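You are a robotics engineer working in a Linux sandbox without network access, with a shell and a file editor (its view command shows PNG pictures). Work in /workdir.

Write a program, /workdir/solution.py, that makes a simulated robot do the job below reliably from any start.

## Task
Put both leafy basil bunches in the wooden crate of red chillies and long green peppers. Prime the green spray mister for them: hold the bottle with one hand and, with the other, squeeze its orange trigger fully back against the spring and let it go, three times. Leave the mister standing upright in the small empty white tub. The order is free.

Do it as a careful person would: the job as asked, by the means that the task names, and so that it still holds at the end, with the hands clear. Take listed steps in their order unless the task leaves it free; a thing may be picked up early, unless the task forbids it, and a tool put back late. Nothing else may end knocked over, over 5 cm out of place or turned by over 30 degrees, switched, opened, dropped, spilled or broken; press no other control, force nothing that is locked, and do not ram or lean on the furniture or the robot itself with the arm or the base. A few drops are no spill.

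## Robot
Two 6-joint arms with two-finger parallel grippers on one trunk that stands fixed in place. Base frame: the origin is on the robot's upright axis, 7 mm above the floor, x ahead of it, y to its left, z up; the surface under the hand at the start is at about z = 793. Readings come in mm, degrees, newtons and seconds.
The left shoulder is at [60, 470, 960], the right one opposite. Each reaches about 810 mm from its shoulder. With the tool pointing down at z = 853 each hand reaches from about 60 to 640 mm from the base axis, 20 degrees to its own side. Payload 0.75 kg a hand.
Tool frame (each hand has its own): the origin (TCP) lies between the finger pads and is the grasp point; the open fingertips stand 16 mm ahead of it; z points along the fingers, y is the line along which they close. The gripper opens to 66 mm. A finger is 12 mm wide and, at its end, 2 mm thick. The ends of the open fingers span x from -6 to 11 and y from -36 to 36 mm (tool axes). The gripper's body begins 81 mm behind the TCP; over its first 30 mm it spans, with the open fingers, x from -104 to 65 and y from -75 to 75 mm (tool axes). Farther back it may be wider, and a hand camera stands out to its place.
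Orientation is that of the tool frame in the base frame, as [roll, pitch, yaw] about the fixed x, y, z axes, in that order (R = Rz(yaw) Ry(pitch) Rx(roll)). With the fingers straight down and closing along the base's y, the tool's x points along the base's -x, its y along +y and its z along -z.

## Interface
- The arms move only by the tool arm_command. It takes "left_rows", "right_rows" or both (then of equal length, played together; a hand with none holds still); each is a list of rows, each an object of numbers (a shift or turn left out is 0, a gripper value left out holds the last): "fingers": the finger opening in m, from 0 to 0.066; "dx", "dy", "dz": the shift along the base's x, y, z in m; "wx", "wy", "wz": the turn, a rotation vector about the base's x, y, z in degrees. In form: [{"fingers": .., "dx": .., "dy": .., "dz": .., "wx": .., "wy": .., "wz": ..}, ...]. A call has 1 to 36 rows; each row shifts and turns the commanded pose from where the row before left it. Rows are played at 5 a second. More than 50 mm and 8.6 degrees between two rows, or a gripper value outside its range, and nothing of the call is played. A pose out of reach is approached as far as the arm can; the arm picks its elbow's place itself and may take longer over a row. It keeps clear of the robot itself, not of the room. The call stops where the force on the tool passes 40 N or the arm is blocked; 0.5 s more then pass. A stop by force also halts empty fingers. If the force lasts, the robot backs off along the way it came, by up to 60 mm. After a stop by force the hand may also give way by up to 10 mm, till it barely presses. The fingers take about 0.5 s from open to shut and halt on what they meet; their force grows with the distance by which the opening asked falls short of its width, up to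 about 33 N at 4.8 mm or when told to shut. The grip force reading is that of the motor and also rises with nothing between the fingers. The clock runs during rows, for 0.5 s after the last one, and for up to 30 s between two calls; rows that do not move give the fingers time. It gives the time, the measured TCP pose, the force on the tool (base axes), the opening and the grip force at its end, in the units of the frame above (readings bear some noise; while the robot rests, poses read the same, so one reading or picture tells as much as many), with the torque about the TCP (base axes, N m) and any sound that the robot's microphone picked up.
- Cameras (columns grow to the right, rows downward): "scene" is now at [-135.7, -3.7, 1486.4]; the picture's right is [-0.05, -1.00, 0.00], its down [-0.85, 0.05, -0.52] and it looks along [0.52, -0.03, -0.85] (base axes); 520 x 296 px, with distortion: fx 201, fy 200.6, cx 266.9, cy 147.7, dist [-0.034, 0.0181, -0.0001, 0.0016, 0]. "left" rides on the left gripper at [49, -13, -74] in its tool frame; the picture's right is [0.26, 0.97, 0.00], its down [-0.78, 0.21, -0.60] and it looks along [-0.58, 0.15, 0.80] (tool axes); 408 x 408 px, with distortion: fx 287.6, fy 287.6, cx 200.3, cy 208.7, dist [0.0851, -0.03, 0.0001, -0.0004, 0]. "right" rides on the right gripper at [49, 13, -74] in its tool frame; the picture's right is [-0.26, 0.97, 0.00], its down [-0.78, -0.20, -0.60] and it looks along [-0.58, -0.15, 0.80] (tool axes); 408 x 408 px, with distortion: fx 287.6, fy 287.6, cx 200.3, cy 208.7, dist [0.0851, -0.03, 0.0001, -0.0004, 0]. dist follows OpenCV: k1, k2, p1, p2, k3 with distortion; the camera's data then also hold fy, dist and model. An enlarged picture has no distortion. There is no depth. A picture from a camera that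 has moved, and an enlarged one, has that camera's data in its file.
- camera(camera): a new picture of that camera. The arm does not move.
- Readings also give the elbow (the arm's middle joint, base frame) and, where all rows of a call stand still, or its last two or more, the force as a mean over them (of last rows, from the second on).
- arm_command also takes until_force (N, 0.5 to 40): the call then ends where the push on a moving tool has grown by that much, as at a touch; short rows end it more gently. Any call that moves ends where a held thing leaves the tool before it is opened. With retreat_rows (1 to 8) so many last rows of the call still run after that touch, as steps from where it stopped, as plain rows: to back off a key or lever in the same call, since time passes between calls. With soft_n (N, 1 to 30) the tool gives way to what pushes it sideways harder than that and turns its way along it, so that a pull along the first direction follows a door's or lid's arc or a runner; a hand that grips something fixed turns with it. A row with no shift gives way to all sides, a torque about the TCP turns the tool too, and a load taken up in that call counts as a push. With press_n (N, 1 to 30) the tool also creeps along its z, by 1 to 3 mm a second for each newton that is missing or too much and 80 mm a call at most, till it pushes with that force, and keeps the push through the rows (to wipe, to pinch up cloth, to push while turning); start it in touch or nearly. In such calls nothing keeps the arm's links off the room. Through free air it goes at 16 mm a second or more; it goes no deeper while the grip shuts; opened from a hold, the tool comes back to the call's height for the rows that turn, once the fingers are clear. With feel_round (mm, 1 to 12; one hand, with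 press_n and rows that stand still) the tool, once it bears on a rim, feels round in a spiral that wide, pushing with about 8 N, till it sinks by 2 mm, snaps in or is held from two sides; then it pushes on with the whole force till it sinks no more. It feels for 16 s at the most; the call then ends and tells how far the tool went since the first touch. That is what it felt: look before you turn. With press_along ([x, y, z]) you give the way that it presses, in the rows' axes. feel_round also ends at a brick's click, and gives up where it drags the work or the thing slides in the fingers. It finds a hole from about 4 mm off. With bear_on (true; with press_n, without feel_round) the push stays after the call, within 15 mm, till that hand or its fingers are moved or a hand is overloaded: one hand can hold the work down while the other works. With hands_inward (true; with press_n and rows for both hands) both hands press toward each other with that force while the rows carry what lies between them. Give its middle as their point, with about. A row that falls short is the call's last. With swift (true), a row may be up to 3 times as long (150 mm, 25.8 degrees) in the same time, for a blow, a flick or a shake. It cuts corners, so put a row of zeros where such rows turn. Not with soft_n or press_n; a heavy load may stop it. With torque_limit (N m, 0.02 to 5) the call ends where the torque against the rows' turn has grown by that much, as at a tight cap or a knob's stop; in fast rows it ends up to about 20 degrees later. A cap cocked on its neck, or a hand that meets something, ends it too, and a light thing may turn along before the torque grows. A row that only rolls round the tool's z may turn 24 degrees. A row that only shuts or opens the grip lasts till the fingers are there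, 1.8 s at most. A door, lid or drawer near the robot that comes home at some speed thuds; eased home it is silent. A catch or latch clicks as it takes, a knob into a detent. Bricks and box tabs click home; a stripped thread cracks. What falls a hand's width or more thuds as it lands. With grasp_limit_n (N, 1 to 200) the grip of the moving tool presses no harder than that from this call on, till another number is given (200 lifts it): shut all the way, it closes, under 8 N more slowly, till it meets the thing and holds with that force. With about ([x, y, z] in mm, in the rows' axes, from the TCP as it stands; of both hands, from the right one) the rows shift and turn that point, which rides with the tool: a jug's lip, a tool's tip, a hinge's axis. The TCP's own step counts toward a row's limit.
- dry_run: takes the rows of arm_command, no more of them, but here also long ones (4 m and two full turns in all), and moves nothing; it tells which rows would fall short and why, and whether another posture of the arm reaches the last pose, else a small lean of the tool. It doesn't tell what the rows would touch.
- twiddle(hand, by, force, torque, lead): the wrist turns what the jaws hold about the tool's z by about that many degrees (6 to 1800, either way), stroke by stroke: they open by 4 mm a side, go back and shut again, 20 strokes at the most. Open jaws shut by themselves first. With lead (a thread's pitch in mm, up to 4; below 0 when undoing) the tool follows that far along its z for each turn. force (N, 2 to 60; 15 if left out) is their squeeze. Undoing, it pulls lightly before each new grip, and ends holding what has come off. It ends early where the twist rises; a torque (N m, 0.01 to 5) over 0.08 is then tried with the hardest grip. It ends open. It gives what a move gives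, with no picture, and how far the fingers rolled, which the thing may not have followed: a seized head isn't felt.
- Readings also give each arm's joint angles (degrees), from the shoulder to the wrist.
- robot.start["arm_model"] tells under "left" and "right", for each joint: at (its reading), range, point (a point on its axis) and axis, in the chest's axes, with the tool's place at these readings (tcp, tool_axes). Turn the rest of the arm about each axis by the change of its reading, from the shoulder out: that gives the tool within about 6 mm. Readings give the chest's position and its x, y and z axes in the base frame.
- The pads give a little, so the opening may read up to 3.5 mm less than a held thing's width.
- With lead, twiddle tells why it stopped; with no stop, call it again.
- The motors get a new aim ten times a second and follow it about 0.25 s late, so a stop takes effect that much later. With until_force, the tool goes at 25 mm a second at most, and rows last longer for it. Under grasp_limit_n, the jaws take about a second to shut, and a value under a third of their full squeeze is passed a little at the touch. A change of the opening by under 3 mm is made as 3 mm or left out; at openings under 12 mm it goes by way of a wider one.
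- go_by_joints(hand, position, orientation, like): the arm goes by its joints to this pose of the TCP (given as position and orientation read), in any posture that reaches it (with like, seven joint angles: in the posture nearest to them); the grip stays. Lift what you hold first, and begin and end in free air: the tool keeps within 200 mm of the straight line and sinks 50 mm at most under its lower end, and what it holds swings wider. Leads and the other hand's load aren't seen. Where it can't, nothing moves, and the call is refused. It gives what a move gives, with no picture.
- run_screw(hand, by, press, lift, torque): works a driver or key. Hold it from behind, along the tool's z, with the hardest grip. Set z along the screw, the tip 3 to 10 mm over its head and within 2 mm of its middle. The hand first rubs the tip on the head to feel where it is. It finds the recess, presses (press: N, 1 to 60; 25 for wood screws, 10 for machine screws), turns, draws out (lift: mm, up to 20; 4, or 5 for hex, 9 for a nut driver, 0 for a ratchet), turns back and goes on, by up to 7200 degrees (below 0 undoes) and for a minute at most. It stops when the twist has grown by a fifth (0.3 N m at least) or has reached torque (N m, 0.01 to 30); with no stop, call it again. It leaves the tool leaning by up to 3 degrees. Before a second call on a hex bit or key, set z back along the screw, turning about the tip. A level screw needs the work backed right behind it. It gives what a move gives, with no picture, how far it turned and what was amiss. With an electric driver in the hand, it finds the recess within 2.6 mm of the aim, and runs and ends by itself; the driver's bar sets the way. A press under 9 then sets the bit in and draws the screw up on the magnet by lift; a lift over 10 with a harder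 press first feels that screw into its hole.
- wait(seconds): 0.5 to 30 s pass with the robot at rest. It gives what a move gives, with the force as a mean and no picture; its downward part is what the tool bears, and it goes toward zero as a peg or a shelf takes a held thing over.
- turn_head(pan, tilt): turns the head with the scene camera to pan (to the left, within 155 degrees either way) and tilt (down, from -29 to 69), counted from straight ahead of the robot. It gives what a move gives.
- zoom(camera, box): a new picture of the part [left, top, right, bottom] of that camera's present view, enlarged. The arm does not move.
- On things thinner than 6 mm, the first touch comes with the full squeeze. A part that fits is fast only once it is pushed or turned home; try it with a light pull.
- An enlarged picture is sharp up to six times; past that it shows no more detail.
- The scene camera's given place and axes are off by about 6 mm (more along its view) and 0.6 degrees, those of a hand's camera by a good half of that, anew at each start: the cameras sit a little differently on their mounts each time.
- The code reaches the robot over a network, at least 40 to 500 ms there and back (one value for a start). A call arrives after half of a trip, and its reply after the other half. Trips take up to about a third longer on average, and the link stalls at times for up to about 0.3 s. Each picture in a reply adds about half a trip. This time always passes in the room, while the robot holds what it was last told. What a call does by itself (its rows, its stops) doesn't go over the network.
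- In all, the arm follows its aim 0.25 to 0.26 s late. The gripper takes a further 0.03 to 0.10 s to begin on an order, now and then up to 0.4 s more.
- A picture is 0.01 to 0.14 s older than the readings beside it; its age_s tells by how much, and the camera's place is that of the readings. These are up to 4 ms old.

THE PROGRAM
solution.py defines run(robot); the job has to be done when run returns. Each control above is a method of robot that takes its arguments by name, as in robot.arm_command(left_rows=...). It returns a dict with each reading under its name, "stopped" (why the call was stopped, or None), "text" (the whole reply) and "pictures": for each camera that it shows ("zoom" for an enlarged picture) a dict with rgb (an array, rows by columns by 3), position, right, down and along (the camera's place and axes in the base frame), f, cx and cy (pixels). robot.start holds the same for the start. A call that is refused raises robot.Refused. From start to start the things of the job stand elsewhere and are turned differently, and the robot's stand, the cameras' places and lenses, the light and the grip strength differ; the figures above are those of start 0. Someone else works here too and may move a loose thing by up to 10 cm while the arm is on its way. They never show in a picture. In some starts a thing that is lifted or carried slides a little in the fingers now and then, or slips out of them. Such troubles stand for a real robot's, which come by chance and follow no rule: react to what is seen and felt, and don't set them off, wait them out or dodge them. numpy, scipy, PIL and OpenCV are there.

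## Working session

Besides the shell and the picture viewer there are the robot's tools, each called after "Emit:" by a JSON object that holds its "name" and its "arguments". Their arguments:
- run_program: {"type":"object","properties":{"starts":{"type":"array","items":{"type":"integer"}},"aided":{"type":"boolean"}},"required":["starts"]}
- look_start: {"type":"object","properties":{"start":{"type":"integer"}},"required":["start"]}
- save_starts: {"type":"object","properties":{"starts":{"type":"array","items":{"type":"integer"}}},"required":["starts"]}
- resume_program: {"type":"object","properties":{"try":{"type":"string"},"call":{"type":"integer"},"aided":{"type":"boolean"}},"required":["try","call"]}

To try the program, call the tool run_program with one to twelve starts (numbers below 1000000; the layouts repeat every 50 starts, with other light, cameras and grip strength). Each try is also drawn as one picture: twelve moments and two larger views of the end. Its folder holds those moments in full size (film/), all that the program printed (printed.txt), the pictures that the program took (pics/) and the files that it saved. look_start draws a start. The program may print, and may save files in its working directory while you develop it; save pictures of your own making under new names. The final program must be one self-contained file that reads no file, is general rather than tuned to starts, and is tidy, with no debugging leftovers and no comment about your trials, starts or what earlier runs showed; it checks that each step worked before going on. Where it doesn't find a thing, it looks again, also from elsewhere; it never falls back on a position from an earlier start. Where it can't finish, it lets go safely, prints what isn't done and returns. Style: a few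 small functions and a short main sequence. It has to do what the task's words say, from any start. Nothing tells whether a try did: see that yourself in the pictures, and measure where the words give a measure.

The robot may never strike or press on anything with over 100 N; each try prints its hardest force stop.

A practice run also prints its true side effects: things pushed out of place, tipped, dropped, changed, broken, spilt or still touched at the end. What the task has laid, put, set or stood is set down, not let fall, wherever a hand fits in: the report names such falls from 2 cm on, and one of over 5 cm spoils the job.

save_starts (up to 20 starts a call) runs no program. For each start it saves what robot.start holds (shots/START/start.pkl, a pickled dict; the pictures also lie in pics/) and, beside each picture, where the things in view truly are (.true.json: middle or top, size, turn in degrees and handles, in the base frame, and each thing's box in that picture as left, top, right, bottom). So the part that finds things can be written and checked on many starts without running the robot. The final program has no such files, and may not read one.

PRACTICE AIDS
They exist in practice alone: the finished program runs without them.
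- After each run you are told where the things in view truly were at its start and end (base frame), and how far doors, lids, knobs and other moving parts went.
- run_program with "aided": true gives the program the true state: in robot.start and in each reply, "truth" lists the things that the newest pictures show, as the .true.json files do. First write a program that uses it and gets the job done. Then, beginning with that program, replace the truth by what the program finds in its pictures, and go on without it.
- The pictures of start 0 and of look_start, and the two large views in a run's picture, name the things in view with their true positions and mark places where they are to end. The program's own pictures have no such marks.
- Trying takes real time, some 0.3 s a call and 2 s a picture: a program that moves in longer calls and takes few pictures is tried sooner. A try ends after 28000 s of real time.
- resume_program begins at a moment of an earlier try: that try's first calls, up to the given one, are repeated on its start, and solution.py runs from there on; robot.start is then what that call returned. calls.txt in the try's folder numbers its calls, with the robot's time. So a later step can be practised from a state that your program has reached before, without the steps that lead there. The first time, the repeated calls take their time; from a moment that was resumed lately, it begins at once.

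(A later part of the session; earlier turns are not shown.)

View /workdir/view/m.png

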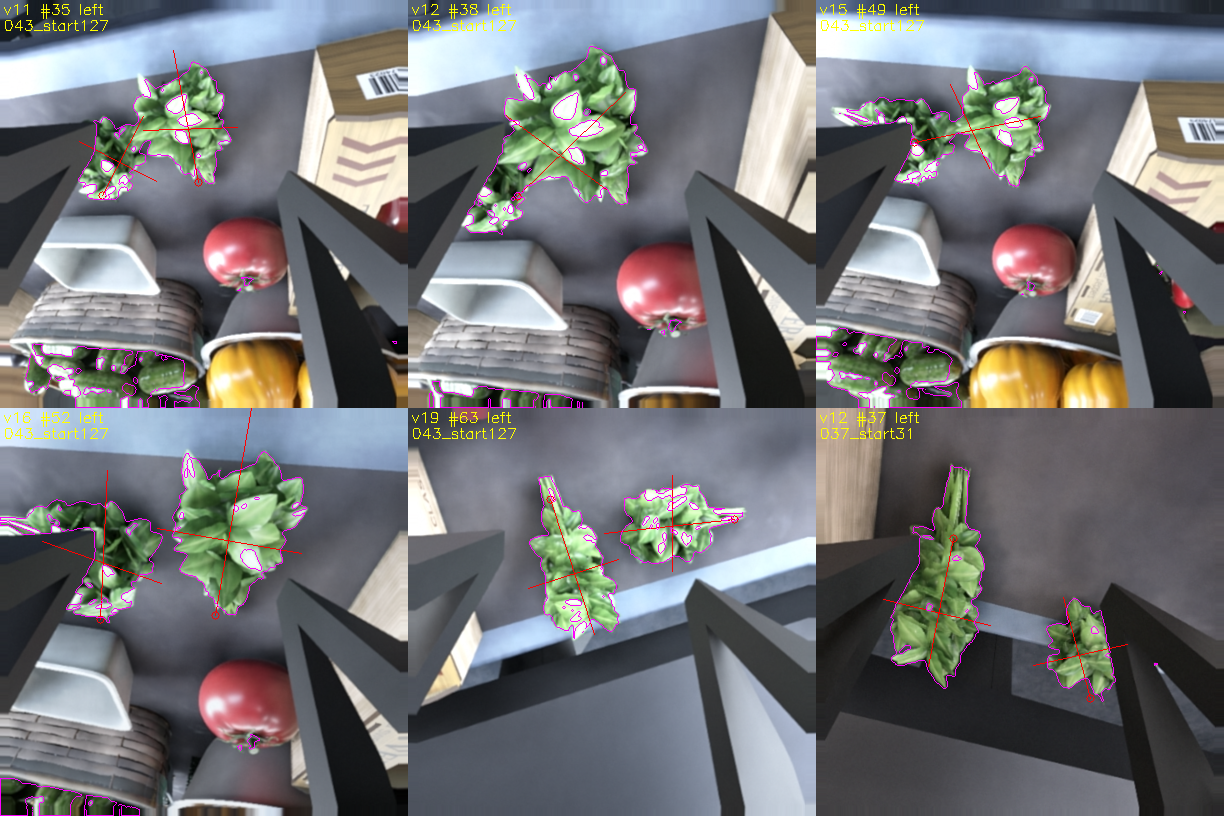

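```bash
cd /workdir && wc -l core.py && sed -n 1,520p core.py
```

```text
1001 core.py
"""Puts the basil in the chilli crate, primes the mister and stands it in the white tub.

Lengths are in mm, angles in degrees. The head camera surveys the table before each step. Each hand then
finds its work with its own camera, by fitting the outline of a solid model to the picture.
"""
from collections import namedtuple
from contextlib import contextmanager, suppress
from copy import copy
from itertools import product

import cv2
import numpy as np
from scipy.optimize import least_squares
from scipy.spatial import ConvexHull
from scipy.spatial.transform import Rotation

UP = np.array([0.0, 0.0, 1.0])
ROUGH_LEVEL = 800
TRAVEL_HEIGHT = 1140
OPEN = 66
GENTLY, FIRMLY, HARDEST = 10, 20, 200
BUNCHES, STROKES = 2, 3
MOST_STEPS, MOST_RETRIES = 20, 4
GREEN, ORANGE, WHITE, PALE, RED, WOOD, DARK = range(7)


class Trouble(Exception):
    """A step did not go as planned."""


class Stop(Trouble):
    """An arm stopped short; near full stretch, friction alone can do that."""


class Slip(Trouble):
    """A hand lost what it held."""


def require(condition, complaint):
    if not condition:
        raise Trouble(complaint)


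# ---------------------------------------------------------------- geometry

class Pose(namedtuple("Pose", "at axes")):
    def place(self, points):
        return np.asarray(points) @ self.axes.T + self.at

    def __matmul__(self, other):
        return Pose(self.place(other.at), self.axes @ other.axes)

    def inverse(self):
        return Pose(-self.at @ self.axes, self.axes.T)

    def shifted(self, x=0, y=0, z=0):
        """Moved along its own axes."""
        return Pose(self.place((x, y, z)), self.axes)

    def moved(self, step):
        return Pose(self.at + step, self.axes)

    def raised(self, height):
        return self.moved(height * UP)

    def at_height(self, z):
        return self.raised(z - self.at[2])

    def distance(self, other):
        return np.linalg.norm(self.at - other.at)

    @property
    def yaw(self):
        return np.degrees(np.arctan2(self.axes[1, 0], self.axes[0, 0]))

    @property
    def tilt(self):
        return np.degrees(np.arccos(np.clip(self.axes[2, 2], -1, 1)))


def turn(axes, *degrees):
    return Rotation.from_euler(axes, np.squeeze(degrees), degrees=True).as_matrix()


def wrap(angle, period=360):
    return (angle + period / 2) % period - period / 2


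def standing(x, y, z, yaw):
    return Pose(np.array([x, y, z], float), turn("z", yaw))


def pointing(heading, lean, roll=0):
    """Tool axes that lean from straight down toward a heading; at roll 180 the camera is on top."""
    return turn("ZYZ", heading, 180 - lean, roll)


# ---------------------------------------------------------------- solid models, made of convex parts

Part = namedtuple("Part", "colour corners faces")
Model = namedtuple("Model", "name least_score parts")


def part(colour, *rings):
    hull = ConvexHull(np.vstack(rings))
    return Part(colour, hull.points[hull.vertices], np.unique(hull.equations.round(3), axis=0))


def oval(z, a, b, power=2.0):
    angles = (np.arange(24) + 0.5) * np.pi / 12
    circle = np.c_[np.cos(angles), np.sin(angles)]
    return np.c_[np.sign(circle) * abs(circle) ** (2 / power) * (a, b), np.full(24, z)]


def rounded(z, a, b, radius):
    ring = oval(z, radius, radius)
    return ring + np.sign(ring) * (a - radius, b - radius, 0)


def slab(*profile):
    return [(x, side * y, z) for x, y, z in profile for side in (-1, 1)]


MISTER = Model("mister", 0.3, [
    part(GREEN, oval(0, 38, 24, 2.4), oval(6, 40, 26, 2.4), oval(78, 40, 26, 2.4), oval(100, 34, 23, 2.3),
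         oval(138, 14, 14)),
    part(GREEN, oval(133, 13.3, 13.3), oval(162, 13.3, 13.3)),
    part(ORANGE, oval(162, 16.3, 16.3), oval(180, 16.3, 16.3)),
    part(ORANGE, oval(178, 10, 10), oval(193, 10, 10)),
    part(WHITE, slab((-19, 12, 190.5), (-33.5, 11.5, 208), (-23.5, 12.5, 218), (-23.5, 10.5, 221),
                     (42.5, 10.5, 224), (44.5, 12, 220), (42.5, 12, 202))),
    part(WHITE, slab((-38, 12, 181.5), (-33, 12, 181.5), (-18, 12, 191.5), (-33.5, 11.5, 208))),
    part(ORANGE, slab((44, 8, 206), (59, 8, 206), (59, 8, 220), (44, 8, 220))),
    part(ORANGE, slab((35, 7, 198), (41, 7, 198), (46.5, 7, 174), (44, 7, 155), (40, 7, 155)))])
TUB = Model("tub", 0.22, [part(WHITE, rounded(51, 69, 54, 13), rounded(55, 69, 54, 13)),
                          part(PALE, rounded(0, 55, 38, 12), rounded(45, 62, 45, 13))])
CRATE = Model("crate", 0.2, [part(WOOD, [(x, y, z) for x, y in ((97, 166), (-108, 184), (-108, -163), (102, -183))
                                         for z in (0, 78)])])
CRATE_LOAD = part(GREEN, list(product((-113, 113), (-140, 177), (40, 120))))
BUNCH = Model("basil", 0, [part(GREEN, oval(0, 42, 20), oval(45, 42, 20), oval(62, 20, 8))])
TOMATO = Model("tomato", 0.3, [part(RED, oval(0, 20, 20), oval(20, 40, 40), oval(45, 43, 43), oval(66, 28, 28))])
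DISPLAY = Model("produce behind the crate's row", 0, [
    part(ORANGE, np.vstack([oval(0, 125, 125), oval(190, 125, 125)]) + (215, -175, 0)),
    part(ORANGE, list(product((150, 350), (-250, 350), (0, 235)))),
    part(GREEN, list(product((175, 350), (-900, -250), (0, 170))))])
FINGERS = Model("fingers", 0, [part(DARK, list(product((-3.75, 7), (34 * side, 38.5 * side), [16])),
                                    list(product((-26, 20.5), (40 * side, 62.5 * side), [-45])))
                               for side in (-1, 1)])

# Balls (x, y, z, radius) that fill the open hand and the mister.
HAND_BALLS = np.array([(x, side * y, z, radius) for side in (-1, 1) for x, y, z, radius in [
    (0, 36, 11, 5), (0, 43, -15, 10), (-3, 49, -45, 17), (0, 56, -92, 22), (0, 0, -110, 40), (50, 10, -90, 24),
    (-80, 12, -105, 27), (0, 0, -155, 45), (0, 0, -200, 40)]])
MISTER_BALLS = np.array([(x, y, 5, 8) for x, y, _ in oval(0, 34, 20)]
                        + [(0, 0, 50, 38), (0, 0, 110, 30), (-15, 0, 200, 24), (38, 0, 200, 24)])


def resting(spot, yaw, tip):
    """The mister with its middle over a spot on the table, tipped this far onto a flat side."""
    axes = turn("ZX", yaw, tip)
    return Pose(spot - axes[:, 2] * (110, 110, 0) + 26 * abs(axes[2, 1]) * UP, axes)


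def clearance(centres, radii, things):
    """The least gap between these balls and any of the (model, pose) pairs."""
    gaps = [(pose.inverse().place(centres) @ piece.faces[:, :3].T + piece.faces[:, 3]).max(1) - radii
            for model, pose in things for piece in model.parts]
    return np.min(gaps)


# ---------------------------------------------------------------- seeing

def ramp(value, low, high):
    return np.clip((value - low) / (high - low), 0, 1)


def colours(rgb):
    """How much each pixel looks like each of the named colours, from 0 to 1."""
    rgb = cv2.GaussianBlur(rgb.astype(np.float32), (0, 0), 0.7)
    hue = cv2.cvtColor(rgb, cv2.COLOR_RGB2HSV)[..., 0]
    red, green, blue = rgb.transpose(2, 0, 1)
    most, least = rgb.max(2), rgb.min(2)
    vivid = (most - least) / (most + 12)
    light = least / max(np.percentile(least, 99.5), 120)
    return np.stack([ramp((green - np.maximum(red, blue)) / (most + 12), 0.03, 0.25),
                     ramp(abs(wrap(hue - 33)), 22, 14) * ramp(vivid, 0.2, 0.6) * ramp(red, 30, 70),
                     ramp(light, 0.25, 1.0) * ramp(vivid, 0.4, 0.2),
                     ramp(light, 0.15, 0.75),
                     ramp(abs(wrap(hue + 5)), 22, 14) * ramp(vivid, 0.3, 0.5),
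                     ramp(abs(wrap(hue - 32)), 25, 17) * ramp(vivid, 0.1, 0.28),
                     ramp(np.log(most + 8), np.log(150), np.log(25))]).astype(np.float32)


class View:
    """An undistorted picture with its camera."""

    def __init__(self, picture):
        self.eye = np.array(picture["position"], float)
        self.axes = np.array([picture[name] for name in ("right", "down", "along")], float)
        self.lens = np.array([[picture["f"], 0, picture["cx"]],
                              [0, picture.get("fy", picture["f"]), picture["cy"]], [0, 0, 1]])
        self.rgb = np.ascontiguousarray(picture["rgb"])
        self.size = self.rgb.shape[1::-1]
        if "dist" in picture:
            maps = cv2.initUndistortRectifyMap(self.lens, np.array(picture["dist"], float), None, self.lens,
                                               self.size, cv2.CV_32FC1)
            self.rgb = cv2.remap(self.rgb, *maps, cv2.INTER_LINEAR, borderMode=cv2.BORDER_REPLICATE)
        self.colours = colours(self.rgb)
        self.blurred = {}
        self.usable = np.pad(np.ones_like(self.rgb[3:-3, 3:-3, 0]), 3)

    def without(self, parts, pose, margin):
        """The same view, blind where these parts are."""
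        view = copy(self)
        view.usable = self.usable.copy()
        for piece in parts:
            corners = pose.place(piece.corners)
            ring = cv2.convexHull(self.pixels(corners).round().astype(np.int32))
            cv2.fillConvexPoly(view.usable, ring, 0)
            cv2.polylines(view.usable, [ring], True, 0, int(2 * margin * self.scale(corners.mean(0))) + 1)
        return view

    def pixels(self, points):
        seen = (np.asarray(points) - self.eye) @ self.axes.T
        return seen[..., :2] / np.maximum(seen[..., 2:], 5) * self.lens.diagonal()[:2] + self.lens[:2, 2]

    def shows(self, pixels):
        columns, rows = np.moveaxis(np.clip(pixels, 0, np.subtract(self.size, 1)).astype(int), -1, 0)
        return self.usable[rows, columns] > 0

    def scale(self, point):
        return self.lens[0, 0] / max((point - self.eye) @ self.axes[2], 30)

    def sample(self, colour, pixels, blur):
        blur = 2 ** (round(2 * np.log2(max(blur, 0.7))) / 2)
        if (colour, blur) not in self.blurred:
            self.blurred[colour, blur] = cv2.GaussianBlur(self.colours[colour], (0, 0), blur)
        return cv2.remap(self.blurred[colour, blur], pixels.astype(np.float32), None, cv2.INTER_LINEAR,
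                         borderMode=cv2.BORDER_REPLICATE)


def crossing(piece, eye, points):
    """Where the sight lines to the points enter and leave a part, as fractions of their length."""
    slope = (points - eye) @ piece.faces[:, :3].T + 1e-9
    meets = -(piece.faces[:, :3] @ eye + piece.faces[:, 3]) / slope
    return np.where(slope < 0, meets, 0).max(1), np.where(slope > 0, meets, np.inf).min(1)


def outline(model, pose, view, spacing=4):
    """For each part: its colour, the visible points of its outline and the way out in the picture there."""
    eye = pose.inverse().place(view.eye)
    edges = []
    for piece in model.parts:
        corners = pose.place(piece.corners)
        flat = view.pixels(corners)
        ring = cv2.convexHull(flat.astype(np.float32), returnPoints=False).ravel()
        ring = np.append(ring, ring[0])
        sides = np.diff(flat[ring], axis=0)
        way = np.append(0, np.cumsum(np.hypot(*sides.T)))
        marks = np.arange(0, way[-1], max(spacing * view.scale(corners.mean(0)), way[-1] / 400))
        points = np.transpose([np.interp(marks, way, values) for values in piece.corners[ring].T])
        sides = sides[np.searchsorted(way, marks, "right") - 1]
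        outward = sides[:, ::-1] * (1, -1) / np.hypot(*sides.T)[:, None]
        shown = np.ones(len(points), bool)
        for other in model.parts:
            if other is not piece:
                enter, leave = crossing(other, eye, points)
                shown &= (enter > leave) | ((enter > 0.995) & (other.colour != piece.colour))
        if shown.any():
            edges.append((piece.colour, points[shown], outward[shown]))
    return edges


def contrast(edges, view, places, axes, blur):
    """The mean colour step across the outline, for many poses at once."""
    total, count = 0, 0
    for colour, points, outward in edges:
        world = points @ np.swapaxes(axes, -1, -2) + places[:, None]
        flat = view.pixels(world)
        wide = max(blur * view.scale(world[0].mean(0)), 0.8)
        inner, outer = (view.sample(colour, flat + side * wide * outward, wide) for side in (-1.5, 1.5))
        shown = view.shows(flat)
        total += ((inner - outer) * shown).sum(1)
        count += shown.mean(0).sum()
    return total / max(count, 0.4 * sum(len(points) for _, points, _ in edges))


def fit(model, view, guess, shift, swing, blurs=(6, 4, 3, 2, 1.4, 1, 0.7)):
    """The best pose and its score, about as far from the guess as shift and swing allow on each axis."""
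    random = np.random.default_rng(0)
    middle = np.mean([piece.corners.mean(0) for piece in model.parts], axis=0)
    spread = np.append(shift, np.radians(swing))

    def posed(steps):
        axes = Rotation.from_rotvec((steps * spread)[..., 3:]).as_matrix() @ guess.axes
        return Pose(guess.at + (steps * spread)[..., :3] + (guess.axes - axes) @ middle, axes)

    best, scatter = np.zeros(6), np.eye(6)
    for blur in blurs:
        edges = outline(model, posed(best), view)
        for _ in range(4):
            steps = random.multivariate_normal(best, scatter, 300)
            merit = contrast(edges, view, *posed(steps), blur) - 0.003 * (steps ** 2).sum(1)
            elite = steps[np.argsort(-merit)[:30]]
            scatter = 0.25 * scatter + 0.75 * (elite - best).T @ (elite - best) / 30
            best = elite.mean(0)
    return posed(best), float(contrast(edges, view, *posed(best[None]), 1.4)[0])


def best_fit(model, view, guesses, shift, swing):
    pose, score = max((fit(model, view, guess, shift, swing) for guess in guesses), key=lambda found: found[1])
    return pose if score > model.least_score else None


def search(model, view, stances, farthest):
    """Scans the table as far ahead as told for the model in any of these stances."""
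    near = np.array(list(product(range(-36, 40, 8), range(-36, 40, 8), [0])))
    seeds = []
    for x, y, stance in product(np.arange(farthest - 40, 180, -80), range(-520, 441, 80), stances):
        pose = stance.moved((x, y, 0))
        merit = contrast(outline(model, pose, view, 8), view, pose.at + near, pose.axes[None], 4)
        seeds.append((merit.max(), pose.moved(near[merit.argmax()])))
    seeds.sort(key=lambda seed: -seed[0])
    return best_fit(model, view, [pose for _, pose in seeds[:6]], (10, 10, 1), (0.5, 0.5, 12))


def green_map(view, frame, xs, ys):
    """A 3 mm grid of points in the frame's plane, and which of them look green."""
    x, y = np.meshgrid(np.arange(*xs, 3), np.arange(*ys, 3))
    points = frame.place(np.dstack([x, y, 0 * x]))
    pixels = view.pixels(points)
    green = (view.sample(GREEN, pixels, 0.7) > 0.3) & view.shows(pixels)
    return points, cv2.morphologyEx(green.astype(np.uint8), cv2.MORPH_CLOSE, np.ones((3, 3))) > 0


def bunch_pose(patch):
    """The middle of a patch of points, heading toward its thin end."""
    spread = (patch - patch.mean(0))[:, :2]
    along = np.linalg.eigh(spread.T @ spread)[1][:, 1]
    x, y = along if np.mean((spread @ along) ** 3) > 0 else -along
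    return standing(*patch.mean(0), np.degrees(np.arctan2(y, x)))


def bunches(points, green):
    """Splits a green map into patches the size of a bunch."""
    found, unclaimed = [], green
    while len(found) < 6 and (density := cv2.GaussianBlur(unclaimed.astype(float), (0, 0), 5)).max() > 0.6:
        away = np.linalg.norm(points - points.reshape(-1, 3)[density.argmax()], axis=-1)
        found.append(bunch_pose(points[unclaimed & (away < 42)]))
        unclaimed = unclaimed & (away > 45)
    for length in (45, 55, 65, 75, 85, 85):
        reach = [np.linalg.norm(pose.inverse().place(points) / (length, 42, 1), axis=-1) for pose in found]
        patches = [points[green & (own < 1) & (own <= np.min(reach, axis=0))] for own in reach]
        found = [bunch_pose(patch) for patch in patches if len(patch)]
    return found


class Head:
    def __init__(self, robot):
        self.robot, self.pan, self.whole, self.misplaced = robot, None, None, np.zeros(3)

    def look(self, points, pan=0):
        """An enlarged picture of the region that holds the points."""
        if pan != self.pan:
            self.robot.turn_head(pan=pan, tilt=50)
            self.pan, self.whole = pan, View(self.robot.camera(camera="scene")["pictures"]["scene"])
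        pixels = np.clip(self.whole.pixels(points), 0, self.whole.size)
        box = [int(value) for value in (*pixels.min(0), *pixels.max(0))]
        view = View(self.robot.zoom(camera="scene", box=box)["pictures"]["zoom"])
        view.eye += self.misplaced
        return view

    def look_at(self, pose):
        return self.look(pose.at + list(product((-90, 90), (-120, 120), (0, 300))))


# ---------------------------------------------------------------- moving

class Arm:
    DRAG = np.array([0.12, 1.05, 0.35, 0.15, 0.2, 0.15])  # how far friction makes each joint trail its command
    LEAST_BEND = 30
    SLOWEST = 4

    def __init__(self, robot, side):
        self.robot, self.side = robot, side
        model = robot.start["arm_model"][side]
        joints = np.array([*model["point"][1::2], model["tcp"]])
        self.shoulder = joints[0] + robot.start["chest position"]
        self.skew = np.zeros(6)
        self.links = np.linalg.norm(np.diff(joints, axis=0), axis=1)
        self.rest = Pose(np.array([280, 1.1 * self.shoulder[1], TRAVEL_HEIGHT + 20]), pointing(0, 0))
        self.darkness = [View(robot.start["pictures"][side]).colours[DARK]]
        self.read(robot.start)
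        self.reset()

    @property
    def pose(self):
        return self.frames(self.joints + self.skew)[2]

    def read(self, reply):
        axes = turn("xyz", *reply[self.side + "_orientation"])
        self.joints = self.angles(Pose(np.array(reply[self.side + "_position"]), axes))
        self.width = reply[self.side + "_grip_width"]

    def reset(self):
        self.command, self.heading = self.joints, np.zeros(6)

    def send(self, rows, **options):
        reply = self.robot.arm_command(**{self.side + "_rows": rows}, **options)
        self.read(reply)
        if reply["stopped"] or "out of reach" in reply["text"]:
            self.reset()
            reason = reply["stopped"] or f"the {self.side} arm fell short"
            raise (Slip if "left the tool" in reason else Stop)(reason)
        return reply

    def angles(self, pose):
        """The joint angles for a pose, with the elbow up."""
        upper, fore, hand = self.links
        x, y, z = wrist = pose.place((0, 0, -hand)) - self.shoulder
        bend = np.arccos(np.clip((wrist @ wrist - upper ** 2 - fore ** 2) / (2 * upper * fore), -1, 1))
        lift = np.arctan2(np.hypot(x, y), z) - np.arctan2(fore * np.sin(bend), upper + fore * np.cos(bend))
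        swing, lift, bend = np.degrees([np.arctan2(y, x), lift, bend])
        twist = Rotation.from_matrix(turn("ZY", swing, lift + bend).T @ pose.axes)
        return np.append((swing, lift, bend), twist.as_euler("ZYZ", degrees=True))

    def frames(self, angles):
        """The poses of the elbow, the wrist and the tool at these joint angles."""
        upper, fore, hand = self.links
        elbow = Pose(self.shoulder, turn("ZY", *angles[:2])).shifted(z=upper)
        wrist = Pose(elbow.at, elbow.axes @ turn("y", angles[2])).shifted(z=fore)
        return elbow, wrist, Pose(wrist.at, wrist.axes @ turn("ZYZ", *angles[3:])).shifted(z=hand)

    def reaches(self, pose, leeway=0):
        _, lift, bend, roll, pitch, spin = self.angles(pose)
        return min(78 - lift, bend - self.LEAST_BEND, 145 - bend, pitch - 15, 121 - pitch,
                   160 - abs(roll), 160 - abs(spin)) >= -leeway

    def strain(self, pose):
        """Grows as the arm straightens, where friction reads as a large force."""
        return max(50 - self.angles(pose)[2], 0)

    def leaned(self, pose):
        """The pose, with the wrist leaned toward the shoulder as far as it takes to reach it."""
        swing = self.angles(pose)[0]
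        for lean in range(0, 80, 2):
            leaning = Pose(pose.at, turn("ZYZ", swing, -lean, -swing) @ pose.axes)
            angles = self.angles(leaning)
            if angles[2] >= self.LEAST_BEND and angles[4] < 121:
                break
        return leaning

    def clearance(self, pose, things):
        elbow, wrist, _ = self.frames(self.angles(pose))
        centres = np.vstack([pose.place(HAND_BALLS[:, :3]), np.linspace(elbow.at, wrist.at, 8)])
        return clearance(centres, np.append(HAND_BALLS[:, 3], [35] * 8), things)

    def path(self, waypoints, pace):
        """Poses along straight lines, with the hand turning the way that its joints allow."""
        for start, end in zip(waypoints, waypoints[1:]):
            first, last = self.angles(start), self.angles(end)
            count = int(max(start.distance(end), 4 * abs(last - first).max()) / pace) + 1
            for share in np.arange(1, count + 1) / count:
                yield Pose(start.at + share * (end.at - start.at), self.frames(first + share * (last - first))[2].axes)

    def rows_to(self, command):
        start, end = self.frames(self.command)[2], self.frames(command)[2]
        shift = (end.at - start.at) / 1000
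        spin = Rotation.from_matrix(end.axes @ start.axes.T).as_rotvec(degrees=True)
        count = int(max(np.linalg.norm(shift) / 0.045, np.linalg.norm(spin) / 8)) + 1
        self.command = command
        return [dict(zip(("dx", "dy", "dz", "wx", "wy", "wz"), (np.append(shift, spin) / count).tolist()))] * count

    def follow(self, *waypoints, pace=25, start=None):
        """Moves through the waypoints, with each joint's command leading by as much as friction holds it back."""
        start = start or self.pose
        angles = self.angles(start)
        require(all(self.reaches(pose, 12) for pose in waypoints), f"the {self.side} arm does not reach")
        self.command, rows = self.joints + np.clip(self.command - self.joints, -5, 5), []
        for pose in self.path([start, *waypoints], pace):
            step = wrap(self.angles(pose) - angles)
            heading = np.clip(self.heading + step / 0.05, -1, 1)
            taut = self.command + (heading - self.heading) * self.DRAG
            if abs(taut - self.command).max() > 1:
                rows += self.rows_to(taut)
            rows += self.rows_to(taut + step)
            angles, self.heading = angles + step, heading
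        for first in range(0, len(rows), 36):
            self.send(rows[first:first + 36])

    def go(self, goal, pace=20, within=2):
        """Moves to the goal and corrects what is left; after one stop it tries again slowly."""
        left_over = [np.inf]
        while left_over[-1] > within and len(left_over) < 5:
            try:
                self.follow(goal, pace=pace)
            except Stop:
                if pace == self.SLOWEST:
                    raise
                pace, left_over = self.SLOWEST, [np.inf]
            left_over.append(self.pose.distance(goal))
            require(left_over[-1] < max(0.7 * left_over[-2], within + 6), f"the {self.side} arm is held back")

    def creep(self, goal, within=1.5):
        """Moves near things: in short stretches, each of which is checked."""
        for pose in list(self.path([self.pose, goal], 20))[:-1]:
            self.go(pose, pace=8, within=7)
        self.go(goal, pace=8, within=within)

    def travel(self, goal):
        """Goes up, across above everything on the table, and down."""
        ends = [self.leaned(end.at_height(max(TRAVEL_HEIGHT, end.at[2]))) for end in (self.pose, goal)]
        self.follow(*ends, pace=30)
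        self.go(goal, within=10)

    @contextmanager
    def carrying(self, way):
        """If a carry along these poses fails with the load still in hand, takes it back to the first one."""
        try:
            yield
```

```bash
cd /workdir && sed -n 520,1100p core.py
```

```text
            yield
        except Trouble as trouble:
            if self.width > 10 and not isinstance(trouble, Slip):
                reached = np.argmin([self.pose.distance(pose) for pose in way])
                self.follow(*way[reached::-1], pace=8)
            raise
        require(self.width > 10, f"the {self.side} hand lost its load")

    def set_down(self, height):
        """Lowers the load from about this height, until the hand no longer follows its command."""
        self.go(self.pose.raised(min(14 - height, -4)), pace=8, within=5)
        aim = self.pose
        for _ in range(20):
            self.follow(aim.raised(-3), start=aim)
            aim = aim.raised(-3)
            if self.pose.at[2] - aim.at[2] > 6:
                return

    def shut(self, force, width=0):
        return self.send([{"fingers": width / 1000}, {}, {}], grasp_limit_n=force)

    def open(self):
        self.send([{"fingers": OPEN / 1000}] * 4)

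    def look(self):
        """A picture from the open hand, with the camera's place corrected by where it sees the fingers."""
        picture = self.robot.camera(camera=self.side)["pictures"][self.side]
        view, blend = View(picture), View(picture)
        self.darkness.append(view.colours[DARK])
        blend.colours[DARK] = np.percentile(self.darkness, 30, axis=0)
        as_read = self.frames(self.joints)[2]
        fingers, _ = fit(FINGERS, blend, as_read, (4, 4, 4), (0.3, 0.3, 0.3), (3, 2, 1.4, 1, 0.7, 0.5))
        correction = self.pose @ Pose(fingers.at, as_read.axes).inverse()
        view.eye, view.axes = correction.place(view.eye), view.axes @ correction.axes.T
        return view.without(FINGERS.parts, self.pose, 1)

    def withdraw(self):
        """Opens the hand, backs it out and takes it out of the head camera's way."""
        if self.width < OPEN - 2:
            self.open()
        if self.pose.at[2] < TRAVEL_HEIGHT - 90:
            self.creep(self.leaned(self.pose.shifted(z=-60)), within=7)
        if self.pose.distance(self.rest) > 50:
            self.travel(self.rest)


# ---------------------------------------------------------------- what is on the table

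class Table:
    """The robot's parts, where the things were last seen, and how far the job has got."""

    def __init__(self, robot):
        self.head, self.left, self.right = Head(robot), Arm(robot, "left"), Arm(robot, "right")
        self.level, self.calibrated = ROUGH_LEVEL, False
        self.crate = self.tub = self.mister = self.tomato = None
        self.loose, self.covers = [], []
        self.packed = self.strokes = self.troubles = 0

    def views(self):
        """The whole table first, then other looks for whatever that did not show."""
        for ys, pan in ((-520, 560), 0), ((-650, 50), -20), ((-100, 600), 20):
            yield self.head.look(list(product((260, 640), ys, (self.level, self.level + 60))), pan)
        for arm in (self.right, self.left):
            arm.travel(lookout(arm, np.array([400, arm.shoulder[1] / 4, self.level]), 0))
            view = arm.look()
            arm.withdraw()
            yield view

    def find(self, model, view, last, yaws):
        """The model where it was last seen, or else anywhere in the crate's row."""
        pose = last and best_fit(model, view, [last.at_height(self.level)], (6, 6, 1), (0.5, 0.5, 3))
        if not pose or pose.distance(last) > 5 or abs(wrap(pose.yaw - last.yaw)) > 3:
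            farthest = self.crate.at[0] + 160 if self.crate else 600
            pose = search(model, view, [standing(0, 0, self.level, yaw) for yaw in yaws], farthest)
        return pose and standing(*pose.at[:2], self.level, pose.yaw)

    def find_fallen(self, view):
        stances = [resting(self.level * UP, yaw, tip) for yaw, tip in product(range(0, 360, 15), (-90, 90))]
        return self.crate and search(MISTER, view, stances, self.crate.at[0] + 160)

    def survey(self):
        last = copy(self)
        self.crate = self.tub = self.mister = self.tomato = cover = None
        self.loose = []
        for view in self.views():
            self.crate = self.crate or self.find(CRATE, view, last.crate, range(-15, 16, 5))
            self.mister = self.mister or self.find(MISTER, view, last.mister, range(0, 360, 30)) or self.find_fallen(view)
            if not (self.crate and self.mister):
                continue
            rest = self.beside_crate_and_mister(view, 4)
            self.tub = self.tub or self.find(TUB, rest, last.tub, range(0, 180, 20))
            self.tomato = self.tomato or self.find(TOMATO, rest, last.tomato, [0])
            self.loose = max(self.loose, self.basil(view), key=len)
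            if cover is None:
                cover = self.count_packed()
            if self.tub and len(self.loose) + self.packed >= BUNCHES:
                return
        require(self.crate and self.tub and self.mister, "the crate, the tub or the mister is not to be seen")

    def beside_crate_and_mister(self, view, margin):
        return view.without([CRATE_LOAD], self.crate, margin).without(MISTER.parts, self.mister, margin)

    def basil(self, view):
        """The bunches outside the crate: green that belongs to neither the peppers nor the bottle."""
        green = green_map(self.beside_crate_and_mister(view, 8), self.crate.raised(33), (-220, 130), (-800, 400))
        return [bunch.raised(-33) for bunch in bunches(*green)]

    def count_packed(self):
        """Counts a bunch in when it has newly covered the chillies, whose back and front half are noted."""
        view = self.head.look_at(self.crate.shifted(y=-80))
        cover = [9 * green_map(view, self.crate.raised(80), xs, (-150, -50))[1].sum() for xs in ((0, 150), (-130, 0))]
        if self.covers:
            self.packed += int(np.clip((sum(cover) - sum(self.covers[-1])) / 1500, -1, 1))
        self.covers.append(np.array(cover))
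        return cover

    def things(self, but=None):
        known = [(CRATE, self.crate), (DISPLAY, self.crate), (TUB, self.tub), (MISTER, self.mister),
                 (TOMATO, self.tomato), *((BUNCH, pose) for pose in self.loose)]
        return [(model, pose) for model, pose in known if pose and pose is not but]

    def by_cost(self, options):
        """Options that begin with their cost, cheapest first; after a trouble, others get their turn."""
        spread = np.random.default_rng(self.troubles).uniform(0, 8 * self.troubles, len(options))
        return sorted([(cost + extra, *rest) for (cost, *rest), extra in zip(options, spread)], key=lambda one: one[0])

    def mister_in_tub(self):
        return bool(self.mister and self.tub) and self.mister.distance(self.tub) < 25 and self.mister.tilt < 10


def lookout(arm, target, aside):
    """A high pose on the arm's side of the target, from which the hand's camera faces it."""
    x, y, _ = target - arm.shoulder
    toward = standing(*arm.shoulder[:2], TRAVEL_HEIGHT - 30, np.degrees(np.arctan2(y, x)))
    at = toward.place((np.clip(np.hypot(x, y) - 170, 200, 500), aside, 0))
    x, y, z = target - at
    return arm.leaned(Pose(at, pointing(np.degrees(np.arctan2(y, x)), np.degrees(np.arctan2(np.hypot(x, y), -z)) - 30)))


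def calibrate(table):
    """Finds the table's height and how joints and head camera are off, from the hands' views of mister and tub."""
    mister, arms, looks = table.mister, (table.left, table.right), []
    tub = mister.inverse() @ table.tub
    pair = Model("mister or tub", 0.25, MISTER.parts + [part(one.colour, tub.place(one.corners)) for one in TUB.parts])
    for index, arm in enumerate(arms):
        for aside in (-130, 0, 130):
            arm.travel(lookout(arm, mister.place(tub.at / 3 + 100 * UP), aside))
            looks.append((index, arm.joints, arm.pose.inverse() @ sight(pair, arm.look(), mister, 16, (3, 3, 3))))
        arm.withdraw()
    ray = mister.at - table.head.whole.eye

    def misfits(errors):
        x, y, z, yaw = errors[:4]
        true = standing(*(mister.at + ray / ray[2] * z + (x, y, 0)), mister.yaw + yaw)
        yield errors / ([10, 10, 10, 1] + [1.5, 0.4, 0.4, 4, 4, 4] * 2)
        for index, joints, seen in looks:
            as_read, hand = (arms[index].frames(joints + skew)[2] for skew in (0, errors[4:].reshape(2, 6)[index]))
            gap = true.raised(100).inverse() @ hand @ seen.shifted(z=100)
            yield from (gap.at / 3, Rotation.from_matrix(gap.axes).as_rotvec(True) / 0.7, (hand.at - as_read.at) / 10)

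    errors = least_squares(lambda guess: np.concatenate(list(misfits(guess))), np.zeros(16), loss="soft_l1").x
    table.left.skew, table.right.skew = errors[4:].reshape(2, 6)
    table.head.misplaced[:2], table.level, table.calibrated = errors[:2], mister.at[2] + errors[2], True
    table.covers.clear()


def sight(model, view, guess, shift, swing):
    """Where a view shows the model that is expected near the guess."""
    guesses = [guess] + [guess.moved(step) for step in shift * np.vstack([np.eye(3), -np.eye(3)])]
    pose = best_fit(model, view, guesses, shift * np.ones(3), swing)
    require(pose, f"the {model.name} is not where it was")
    return pose


# ---------------------------------------------------------------- basil

def basil_grips(bunch):
    """Grips from above, each with a cost for how far it is from upright and square at the balance point."""
    leans = [(0, 0), *product((8, 15, 25), range(0, 360, 45))]
    spots = [(0, 16, 0), (25, -4, 0), (15, 24, 0), (25, 22, 9), (25, 22, -9)]
    for flip, askew, (lean, heading) in product((0, 180), range(-36, 37, 12), leans):
        axes = pointing(heading, lean, heading - bunch.yaw - flip - askew)
        uneven = 20 * abs(axes[2, 1])
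        for cost, along, aside in spots:
            yield cost + lean + uneven ** 2 + 1.5 * abs(askew), Pose(bunch.place((along, aside, 22 + uneven)), axes)


def plan_basil(table, bunch):
    """The handiest (arm, grip) that leaves room around the hand, or None."""
    options = [(cost, table.left, grip) for cost, grip in basil_grips(bunch)]
    direct = crate_places(table, table.right)
    if direct or handover_places(table, bunch)[0].at[1] > bunch.at[1] + 50:
        options += [(cost + (5 if direct else 30), table.right, grip) for cost, grip in basil_grips(bunch)]
    best, least = None, np.inf
    for cost, arm, grip in table.by_cost(options):
        if cost < least and arm.reaches(grip):
            room = min(arm.clearance(pose, table.things(but=bunch)) for pose in [grip, *basil_lookouts(arm, grip)])
            cost += arm.strain(grip) + max(abs(arm.angles(grip)[5]) - 130, 0) + max(15 - room, 0) ** 2 / 4
            if room > -8 and cost < least:
                best, least = (arm, grip), cost
    return best


def basil_lookouts(arm, grip):
    return [arm.leaned(grip.shifted(x=ahead, z=-back)) for ahead, back in ((40, 135), (25, 80))]


def crate_places(table, arm):
    """The poses within reach that lay a bunch on the freer half of the chillies, clear of the produce behind."""
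    back, front = table.covers[-1] - table.covers[0]
    spot = table.crate.place((-40, -76, 66) if back > front + 500 else (35, -74, 77))
    places = [Pose(spot, table.crate.axes @ turn("xy", pitch, -lean) @ pointing(side, 0))
              for pitch, lean, side in product(range(-16, 17, 8), range(-16, 17, 8), (-90, 90))]
    return [place for place in places if arm.reaches(place) and arm.clearance(place, [(DISPLAY, table.crate)]) > 25]


def handover_places(table, bunch):
    """A free place on the front of the table, as near the middle between the arms as can be."""
    def cost(spot):
        return abs(spot.at[1] - 20) + 10 * max(80 - clearance([spot.raised(40).at], 0, table.things(but=bunch)), 0)

    spot = min((table.crate.shifted(-65, y) for y in range(-260, -600, -15)), key=cost)
    return [table.right.leaned(Pose(spot.raised(25).at, pointing(heading, 0))) for heading in (0, 180)]


def take_bunch(table, arm, bunch, grip):
    """Grips the bunch after two closer looks; gives the way that its stems point, in the hand's axes."""
    hold, stems = bunch.inverse() @ grip, bunch.axes[:, 0]
    for stage, move, tolerance in (0, arm.travel, 40), (1, arm.go, 20):
        move(basil_lookouts(arm, bunch @ hold)[stage])
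        seen = min(table.basil(arm.look()), key=bunch.distance, default=None)
        require(seen and seen.distance(bunch) < tolerance, "the basil is not where it was")
        turned = wrap(seen.yaw - bunch.yaw, 180)
        bunch, stems = standing(*seen.at, bunch.yaw + turned * (abs(turned) < tolerance)), stems + seen.axes[:, 0]
    arm.go(arm.leaned((bunch @ hold).shifted(z=-60)))
    arm.creep(arm.leaned(bunch @ hold), within=4)
    arm.shut(GENTLY)
    require(arm.width > 15, "the hand missed the basil")
    return stems @ arm.pose.axes


def let_go(arm, stems):
    """Leaves a laid bunch over its thin end, as the leaves can jam in the open hand, and feels if they did."""
    laid, away = arm.pose, np.copysign(28, stems[0])
    for dip in (0, 15, 22, 22):
        arm.open()
        steps = [(0, 0, dip), (away, 0, dip - 12), (away, 0, -68)]
        arm.follow(*(arm.leaned(laid.shifted(*step)) for step in steps), pace=8)
        with suppress(Slip):
            arm.shut(GENTLY, 32)
            if arm.width < 40:
                return
            arm.follow(laid, pace=8)
    raise Trouble("the basil sticks in the hand")


def move_basil(table):
    """Takes the nearest bunch to the crate, or to where the other hand can take it on."""
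    for bunch in sorted(table.loose, key=table.crate.distance):
        if plan := plan_basil(table, bunch):
            return carry_bunch(table, bunch, *plan)
    clear_mister(table)


def carry_bunch(table, bunch, arm, grip):
    stems = take_bunch(table, arm, bunch, grip)
    if places := crate_places(table, arm):
        _, peppers, up = (table.crate.axes @ turn("x", 10)).T  # the stems come to rest on the peppers
        place = max(places, key=lambda pose: np.sign(peppers @ pose.axes @ stems) + up @ pose.axes @ arm.pose.axes[2])
        height = 122
    else:
        place, height = min(handover_places(table, bunch), key=lambda pose: abs(arm.angles(pose)[5])), 100
    way = [arm.pose, *(arm.leaned(end.at_height(table.level + height)) for end in (arm.pose, place))]
    with arm.carrying(way):
        arm.go(way[1], pace=12, within=6)
        arm.go(way[2], pace=18, within=12)
    with suppress(Slip):  # the bunch may come free as it touches down
        arm.follow(place, pace=8)
    let_go(arm, stems)


# ---------------------------------------------------------------- mister

HEAD_GRIPS = [(lean + (180 - roll) / 15, Pose(199 * UP, pointing(side, lean, roll)).shifted(z=-8))
              for lean, roll, side in product((0, 15, 30, 45, 60, 70), (180, 0), (0, 180))]
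NECK_GRIPS = [(lean / 3, Pose(np.array([-4.0, 0, 147]), pointing(side, lean, roll)).shifted(z=-4))
              for lean, roll, side in product((60, 75, 90), (180, 0), (-90, 90))]
BOTTLE_GRIP = Pose(np.array([-6.0, 0, 112]), pointing(0, 72, 180))


def trigger_grip(askew):
    """The hand from the side, between the neck's back and the trigger's tip; askew, they pass more freely."""
    front = 47 * np.cos(np.radians(askew)) + 7 * np.sin(np.radians(askew))
    return Pose(standing(0, 0, 153, -askew).place(((front - 16) / 2, 0, 0)),
                pointing(-90 - askew, 70, 180)).shifted(z=-5)


def approach(arm, mister, grip, stand_offs):
    """Brings the open hand to a grip on the mister, looking again from each (back, up) on the way."""
    def stand_off(back, height):
        return arm.leaned((mister @ grip).shifted(x=height, z=-back))

    arm.travel(stand_off(*stand_offs[0]))
    mister = sight(MISTER, arm.look(), mister, 8, (1, 1, 4))
    for back, height in stand_offs[1:]:
        arm.go(stand_off(back, height), pace=12, within=3)
        mister = sight(MISTER, arm.look(), mister, 4, (1, 1, 2))
    arm.creep(mister @ grip)
    return mister


def mister_room(table, pose):
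    return clearance(pose.place(MISTER_BALLS[:, :3]), MISTER_BALLS[:, 3], table.things(but=table.mister))


def routes(table, goal):
    """Clear ways for the mister to an upright goal, each with a cost: height and turning count."""
    mister = table.mister
    start, tip = mister.shifted(z=110).at_height(table.level).at, np.copysign(mister.tilt, mister.axes[2, 1])
    spin = wrap(goal.yaw - mister.yaw)
    for turning in (spin, spin - np.copysign(360, spin)):
        for height, via in product((22 + abs(tip) / 4, 85, 110), ((start + goal.at) / 2, (goal.at[0], *start[1:]))):
            line = np.vstack([np.linspace(start, via, 8, endpoint=False), np.linspace(via, goal.at, 9)])
            route = [resting(spot, mister.yaw + share * turning, (1 - share) * tip).raised(height)
                     for spot, share in zip(line, np.linspace(0, 1, len(line)))]
            room = [mister_room(table, pose) for pose in route]
            if min(room) > np.clip(room[0] - 3, 3, 18):
                yield height + abs(turning) / 10, route
                break


def plan_carry(table, goals):
    """The cheapest (grip, route) that the right arm can follow to one of the (cost, pose) goals."""
    arm, best, least = table.right, None, np.inf
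    grips = HEAD_GRIPS if table.mister.tilt < 10 else NECK_GRIPS
    options = [(goal_cost + route_cost + grip_cost, grip, route) for goal_cost, goal in goals
               for route_cost, route in routes(table, goal) for grip_cost, grip in grips]
    for cost, grip, route in table.by_cost(options):
        ends = [table.mister, route[-1].at_height(table.level)]
        if cost < least and all(arm.reaches(pose @ grip) for pose in ends + route[::-1]):
            cost += max(arm.strain(pose @ grip) for pose in (route[0], route[-1]))
            cost += 5 * max(25 - min(arm.clearance(end @ grip, table.things(but=table.mister)) for end in ends), 0)
            if cost < least:
                best, least = (grip, route), cost
    require(best, "the mister cannot be carried there")
    return best


def see_held(table, grip):
    """Where the head camera sees the mister that hangs in the right hand, and its view."""
    expected = table.right.pose @ grip.inverse()
    view = table.head.look_at(expected.at_height(table.level))
    half_hidden = MISTER._replace(least_score=0.15)
    return sight(half_hidden, view, expected, np.array([2, 6, 10]), (4, 4, 4)), view


def land_mister(table, grip, goal, tub=None):
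    """Holds the mister upright over the goal, or over the tub as it now stands, and sets it down."""
    arm = table.right
    for _ in range(3):
        held, view = see_held(table, grip)
        if tub:
            tub = sight(TUB, view.without(MISTER.parts, held, 3), tub, np.array([6, 6, 1]), (0.5, 0.5, 4))
            goal = Pose(tub.at, goal.axes)
        over = goal.at_height(held.at[2])
        if held.distance(over) < (4 if tub else 12) and held.tilt < 3:
            break
        arm.go(over @ held.inverse() @ arm.pose, pace=6)
    arm.set_down(held.at[2] - table.level)


def carry_mister(table, goals, tub=None):
    """Takes the mister to one of the goals; if that fails on the way, it is put back."""
    arm = table.right
    grip, route = plan_carry(table, goals)
    approach(arm, table.mister, grip, [(105, 40), (55, 10)])
    arm.shut(HARDEST)
    require(18 < arm.width < 36, "the hand missed the mister")
    way = [arm.pose, arm.pose.raised(route[-1].at[2] - table.level), *(pose @ grip for pose in route[1:])]
    with arm.carrying(way):
        arm.go(way[1], pace=8, within=4)
        arm.follow(*way[2:], pace=16)
        land_mister(table, grip, route[-1], tub)


def stand_up(table):
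    """Stands a fallen mister on a free part of the table."""
    spots = [table.crate.place((x, y, 0)) for x, y in product((-60, 0, 60), range(-280, -720, -60))]
    goals = [standing(*spot, yaw) for spot, yaw in product(spots, range(0, 360, 45))]
    carry_mister(table, [(goal.distance(table.mister) / 5, goal) for goal in goals if mister_room(table, goal) > 40])


def clear_mister(table):
    """Moves the mister along the table, away from the basil that it crowds."""
    require(min(map(table.mister.distance, table.loose)) < 200, "no hand gets at the basil")
    x, y, _ = table.crate.inverse().place(table.mister.at)
    spots = [table.crate.place((ahead, y - aside, 0)) for ahead in (x, -70) for aside in (130, 160)]
    carry_mister(table, [(0, Pose(spot, table.mister.axes)) for spot in spots])


def priming_cost(table, mister):
    """How awkward it is for the two hands to get at the mister in this pose."""
    grips = [(table.right, mister @ BOTTLE_GRIP), *((table.left, mister @ trigger_grip(askew)) for askew in (15, 40))]
    if abs(wrap(mister.yaw - 82)) > 20 or not all(arm.reaches(grip) for arm, grip in grips):
        return np.inf
    room = min(arm.clearance(grip, table.things(but=table.mister)) for arm, grip in grips)
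    return max(arm.strain(grip) for arm, grip in grips) + max(20 - room, 0) ** 2 / 8


def bring_mister(table):
    """Stands the mister beside the crate with its nozzle to the left, where both hands get at it."""
    goals = []
    for x, y, askew in product((-90, -70, -40, 0, 40), range(-240, -600, -20), (0, 10, 20)):
        place = standing(*table.crate.place((x, y, 0)), 90 - askew)
        if mister_room(table, place) > 20 and (cost := priming_cost(table, place)) < 28:
            goals.append((2 * cost + abs(place.at[1] + 90) / 3 + abs(x + 65) + askew, place))
    carry_mister(table, table.by_cost(goals)[:30])


def prime(table):
    """Holds the bottle with the right hand while the left one works the trigger."""
    left, right = table.left, table.right
    approach(right, table.mister, BOTTLE_GRIP, [(160, 85), (70, 0)])
    right.shut(FIRMLY)
    require(32 < right.width < 58, "the hand missed the bottle")
    mister = approach(left, table.mister, trigger_grip(40), [(135, 45), (75, 0), (40, 0)])
    left.creep(mister @ trigger_grip(15))
    for _ in range(STROKES - table.strokes):
        clicked = "click" in left.shut(HARDEST)["text"]
        left.open()
        require(clicked, "the trigger did not go fully back")
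        table.strokes += 1
    left.creep(mister @ trigger_grip(40))


def stand_in_tub(table):
    goals = [(1.2 * abs(askew), standing(*table.tub.at, table.tub.yaw + flip + askew))
             for flip in (0, 180) for askew in (0, 12, -12, 24, -24)]
    carry_mister(table, goals, table.tub)


# ---------------------------------------------------------------- the job

def next_step(table):
    if not table.calibrated:
        return calibrate
    if table.mister.tilt > 10:
        return stand_up
    if table.loose:
        return move_basil
    if table.strokes < STROKES:
        return prime if priming_cost(table, table.mister) < 35 else bring_mister
    return None if table.mister_in_tub() else stand_in_tub


def unfinished(table):
    goals = {"both basil bunches in the crate": table.packed >= BUNCHES and not table.loose,
             "three squeezes of the trigger": table.strokes >= STROKES,
             "the mister upright in the tub": table.mister_in_tub()}
    return [goal for goal, done in goals.items() if not done]


def run(robot):
    table = Table(robot)
    for _ in range(MOST_STEPS):
        try:
            table.left.withdraw()
            table.right.withdraw()
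            table.survey()
            if not (step := next_step(table)):
                break
            step(table)
            table.troubles = 0
        except (Trouble, robot.Refused) as trouble:
            print("Looking again:", trouble)
            table.troubles += 1
            if table.troubles > MOST_RETRIES:
                break
    for arm in (table.left, table.right):
        with suppress(Trouble, robot.Refused):
            arm.withdraw()
    print("Not done: " + ", ".join(unfinished(table)) if unfinished(table) else "Done.")
```

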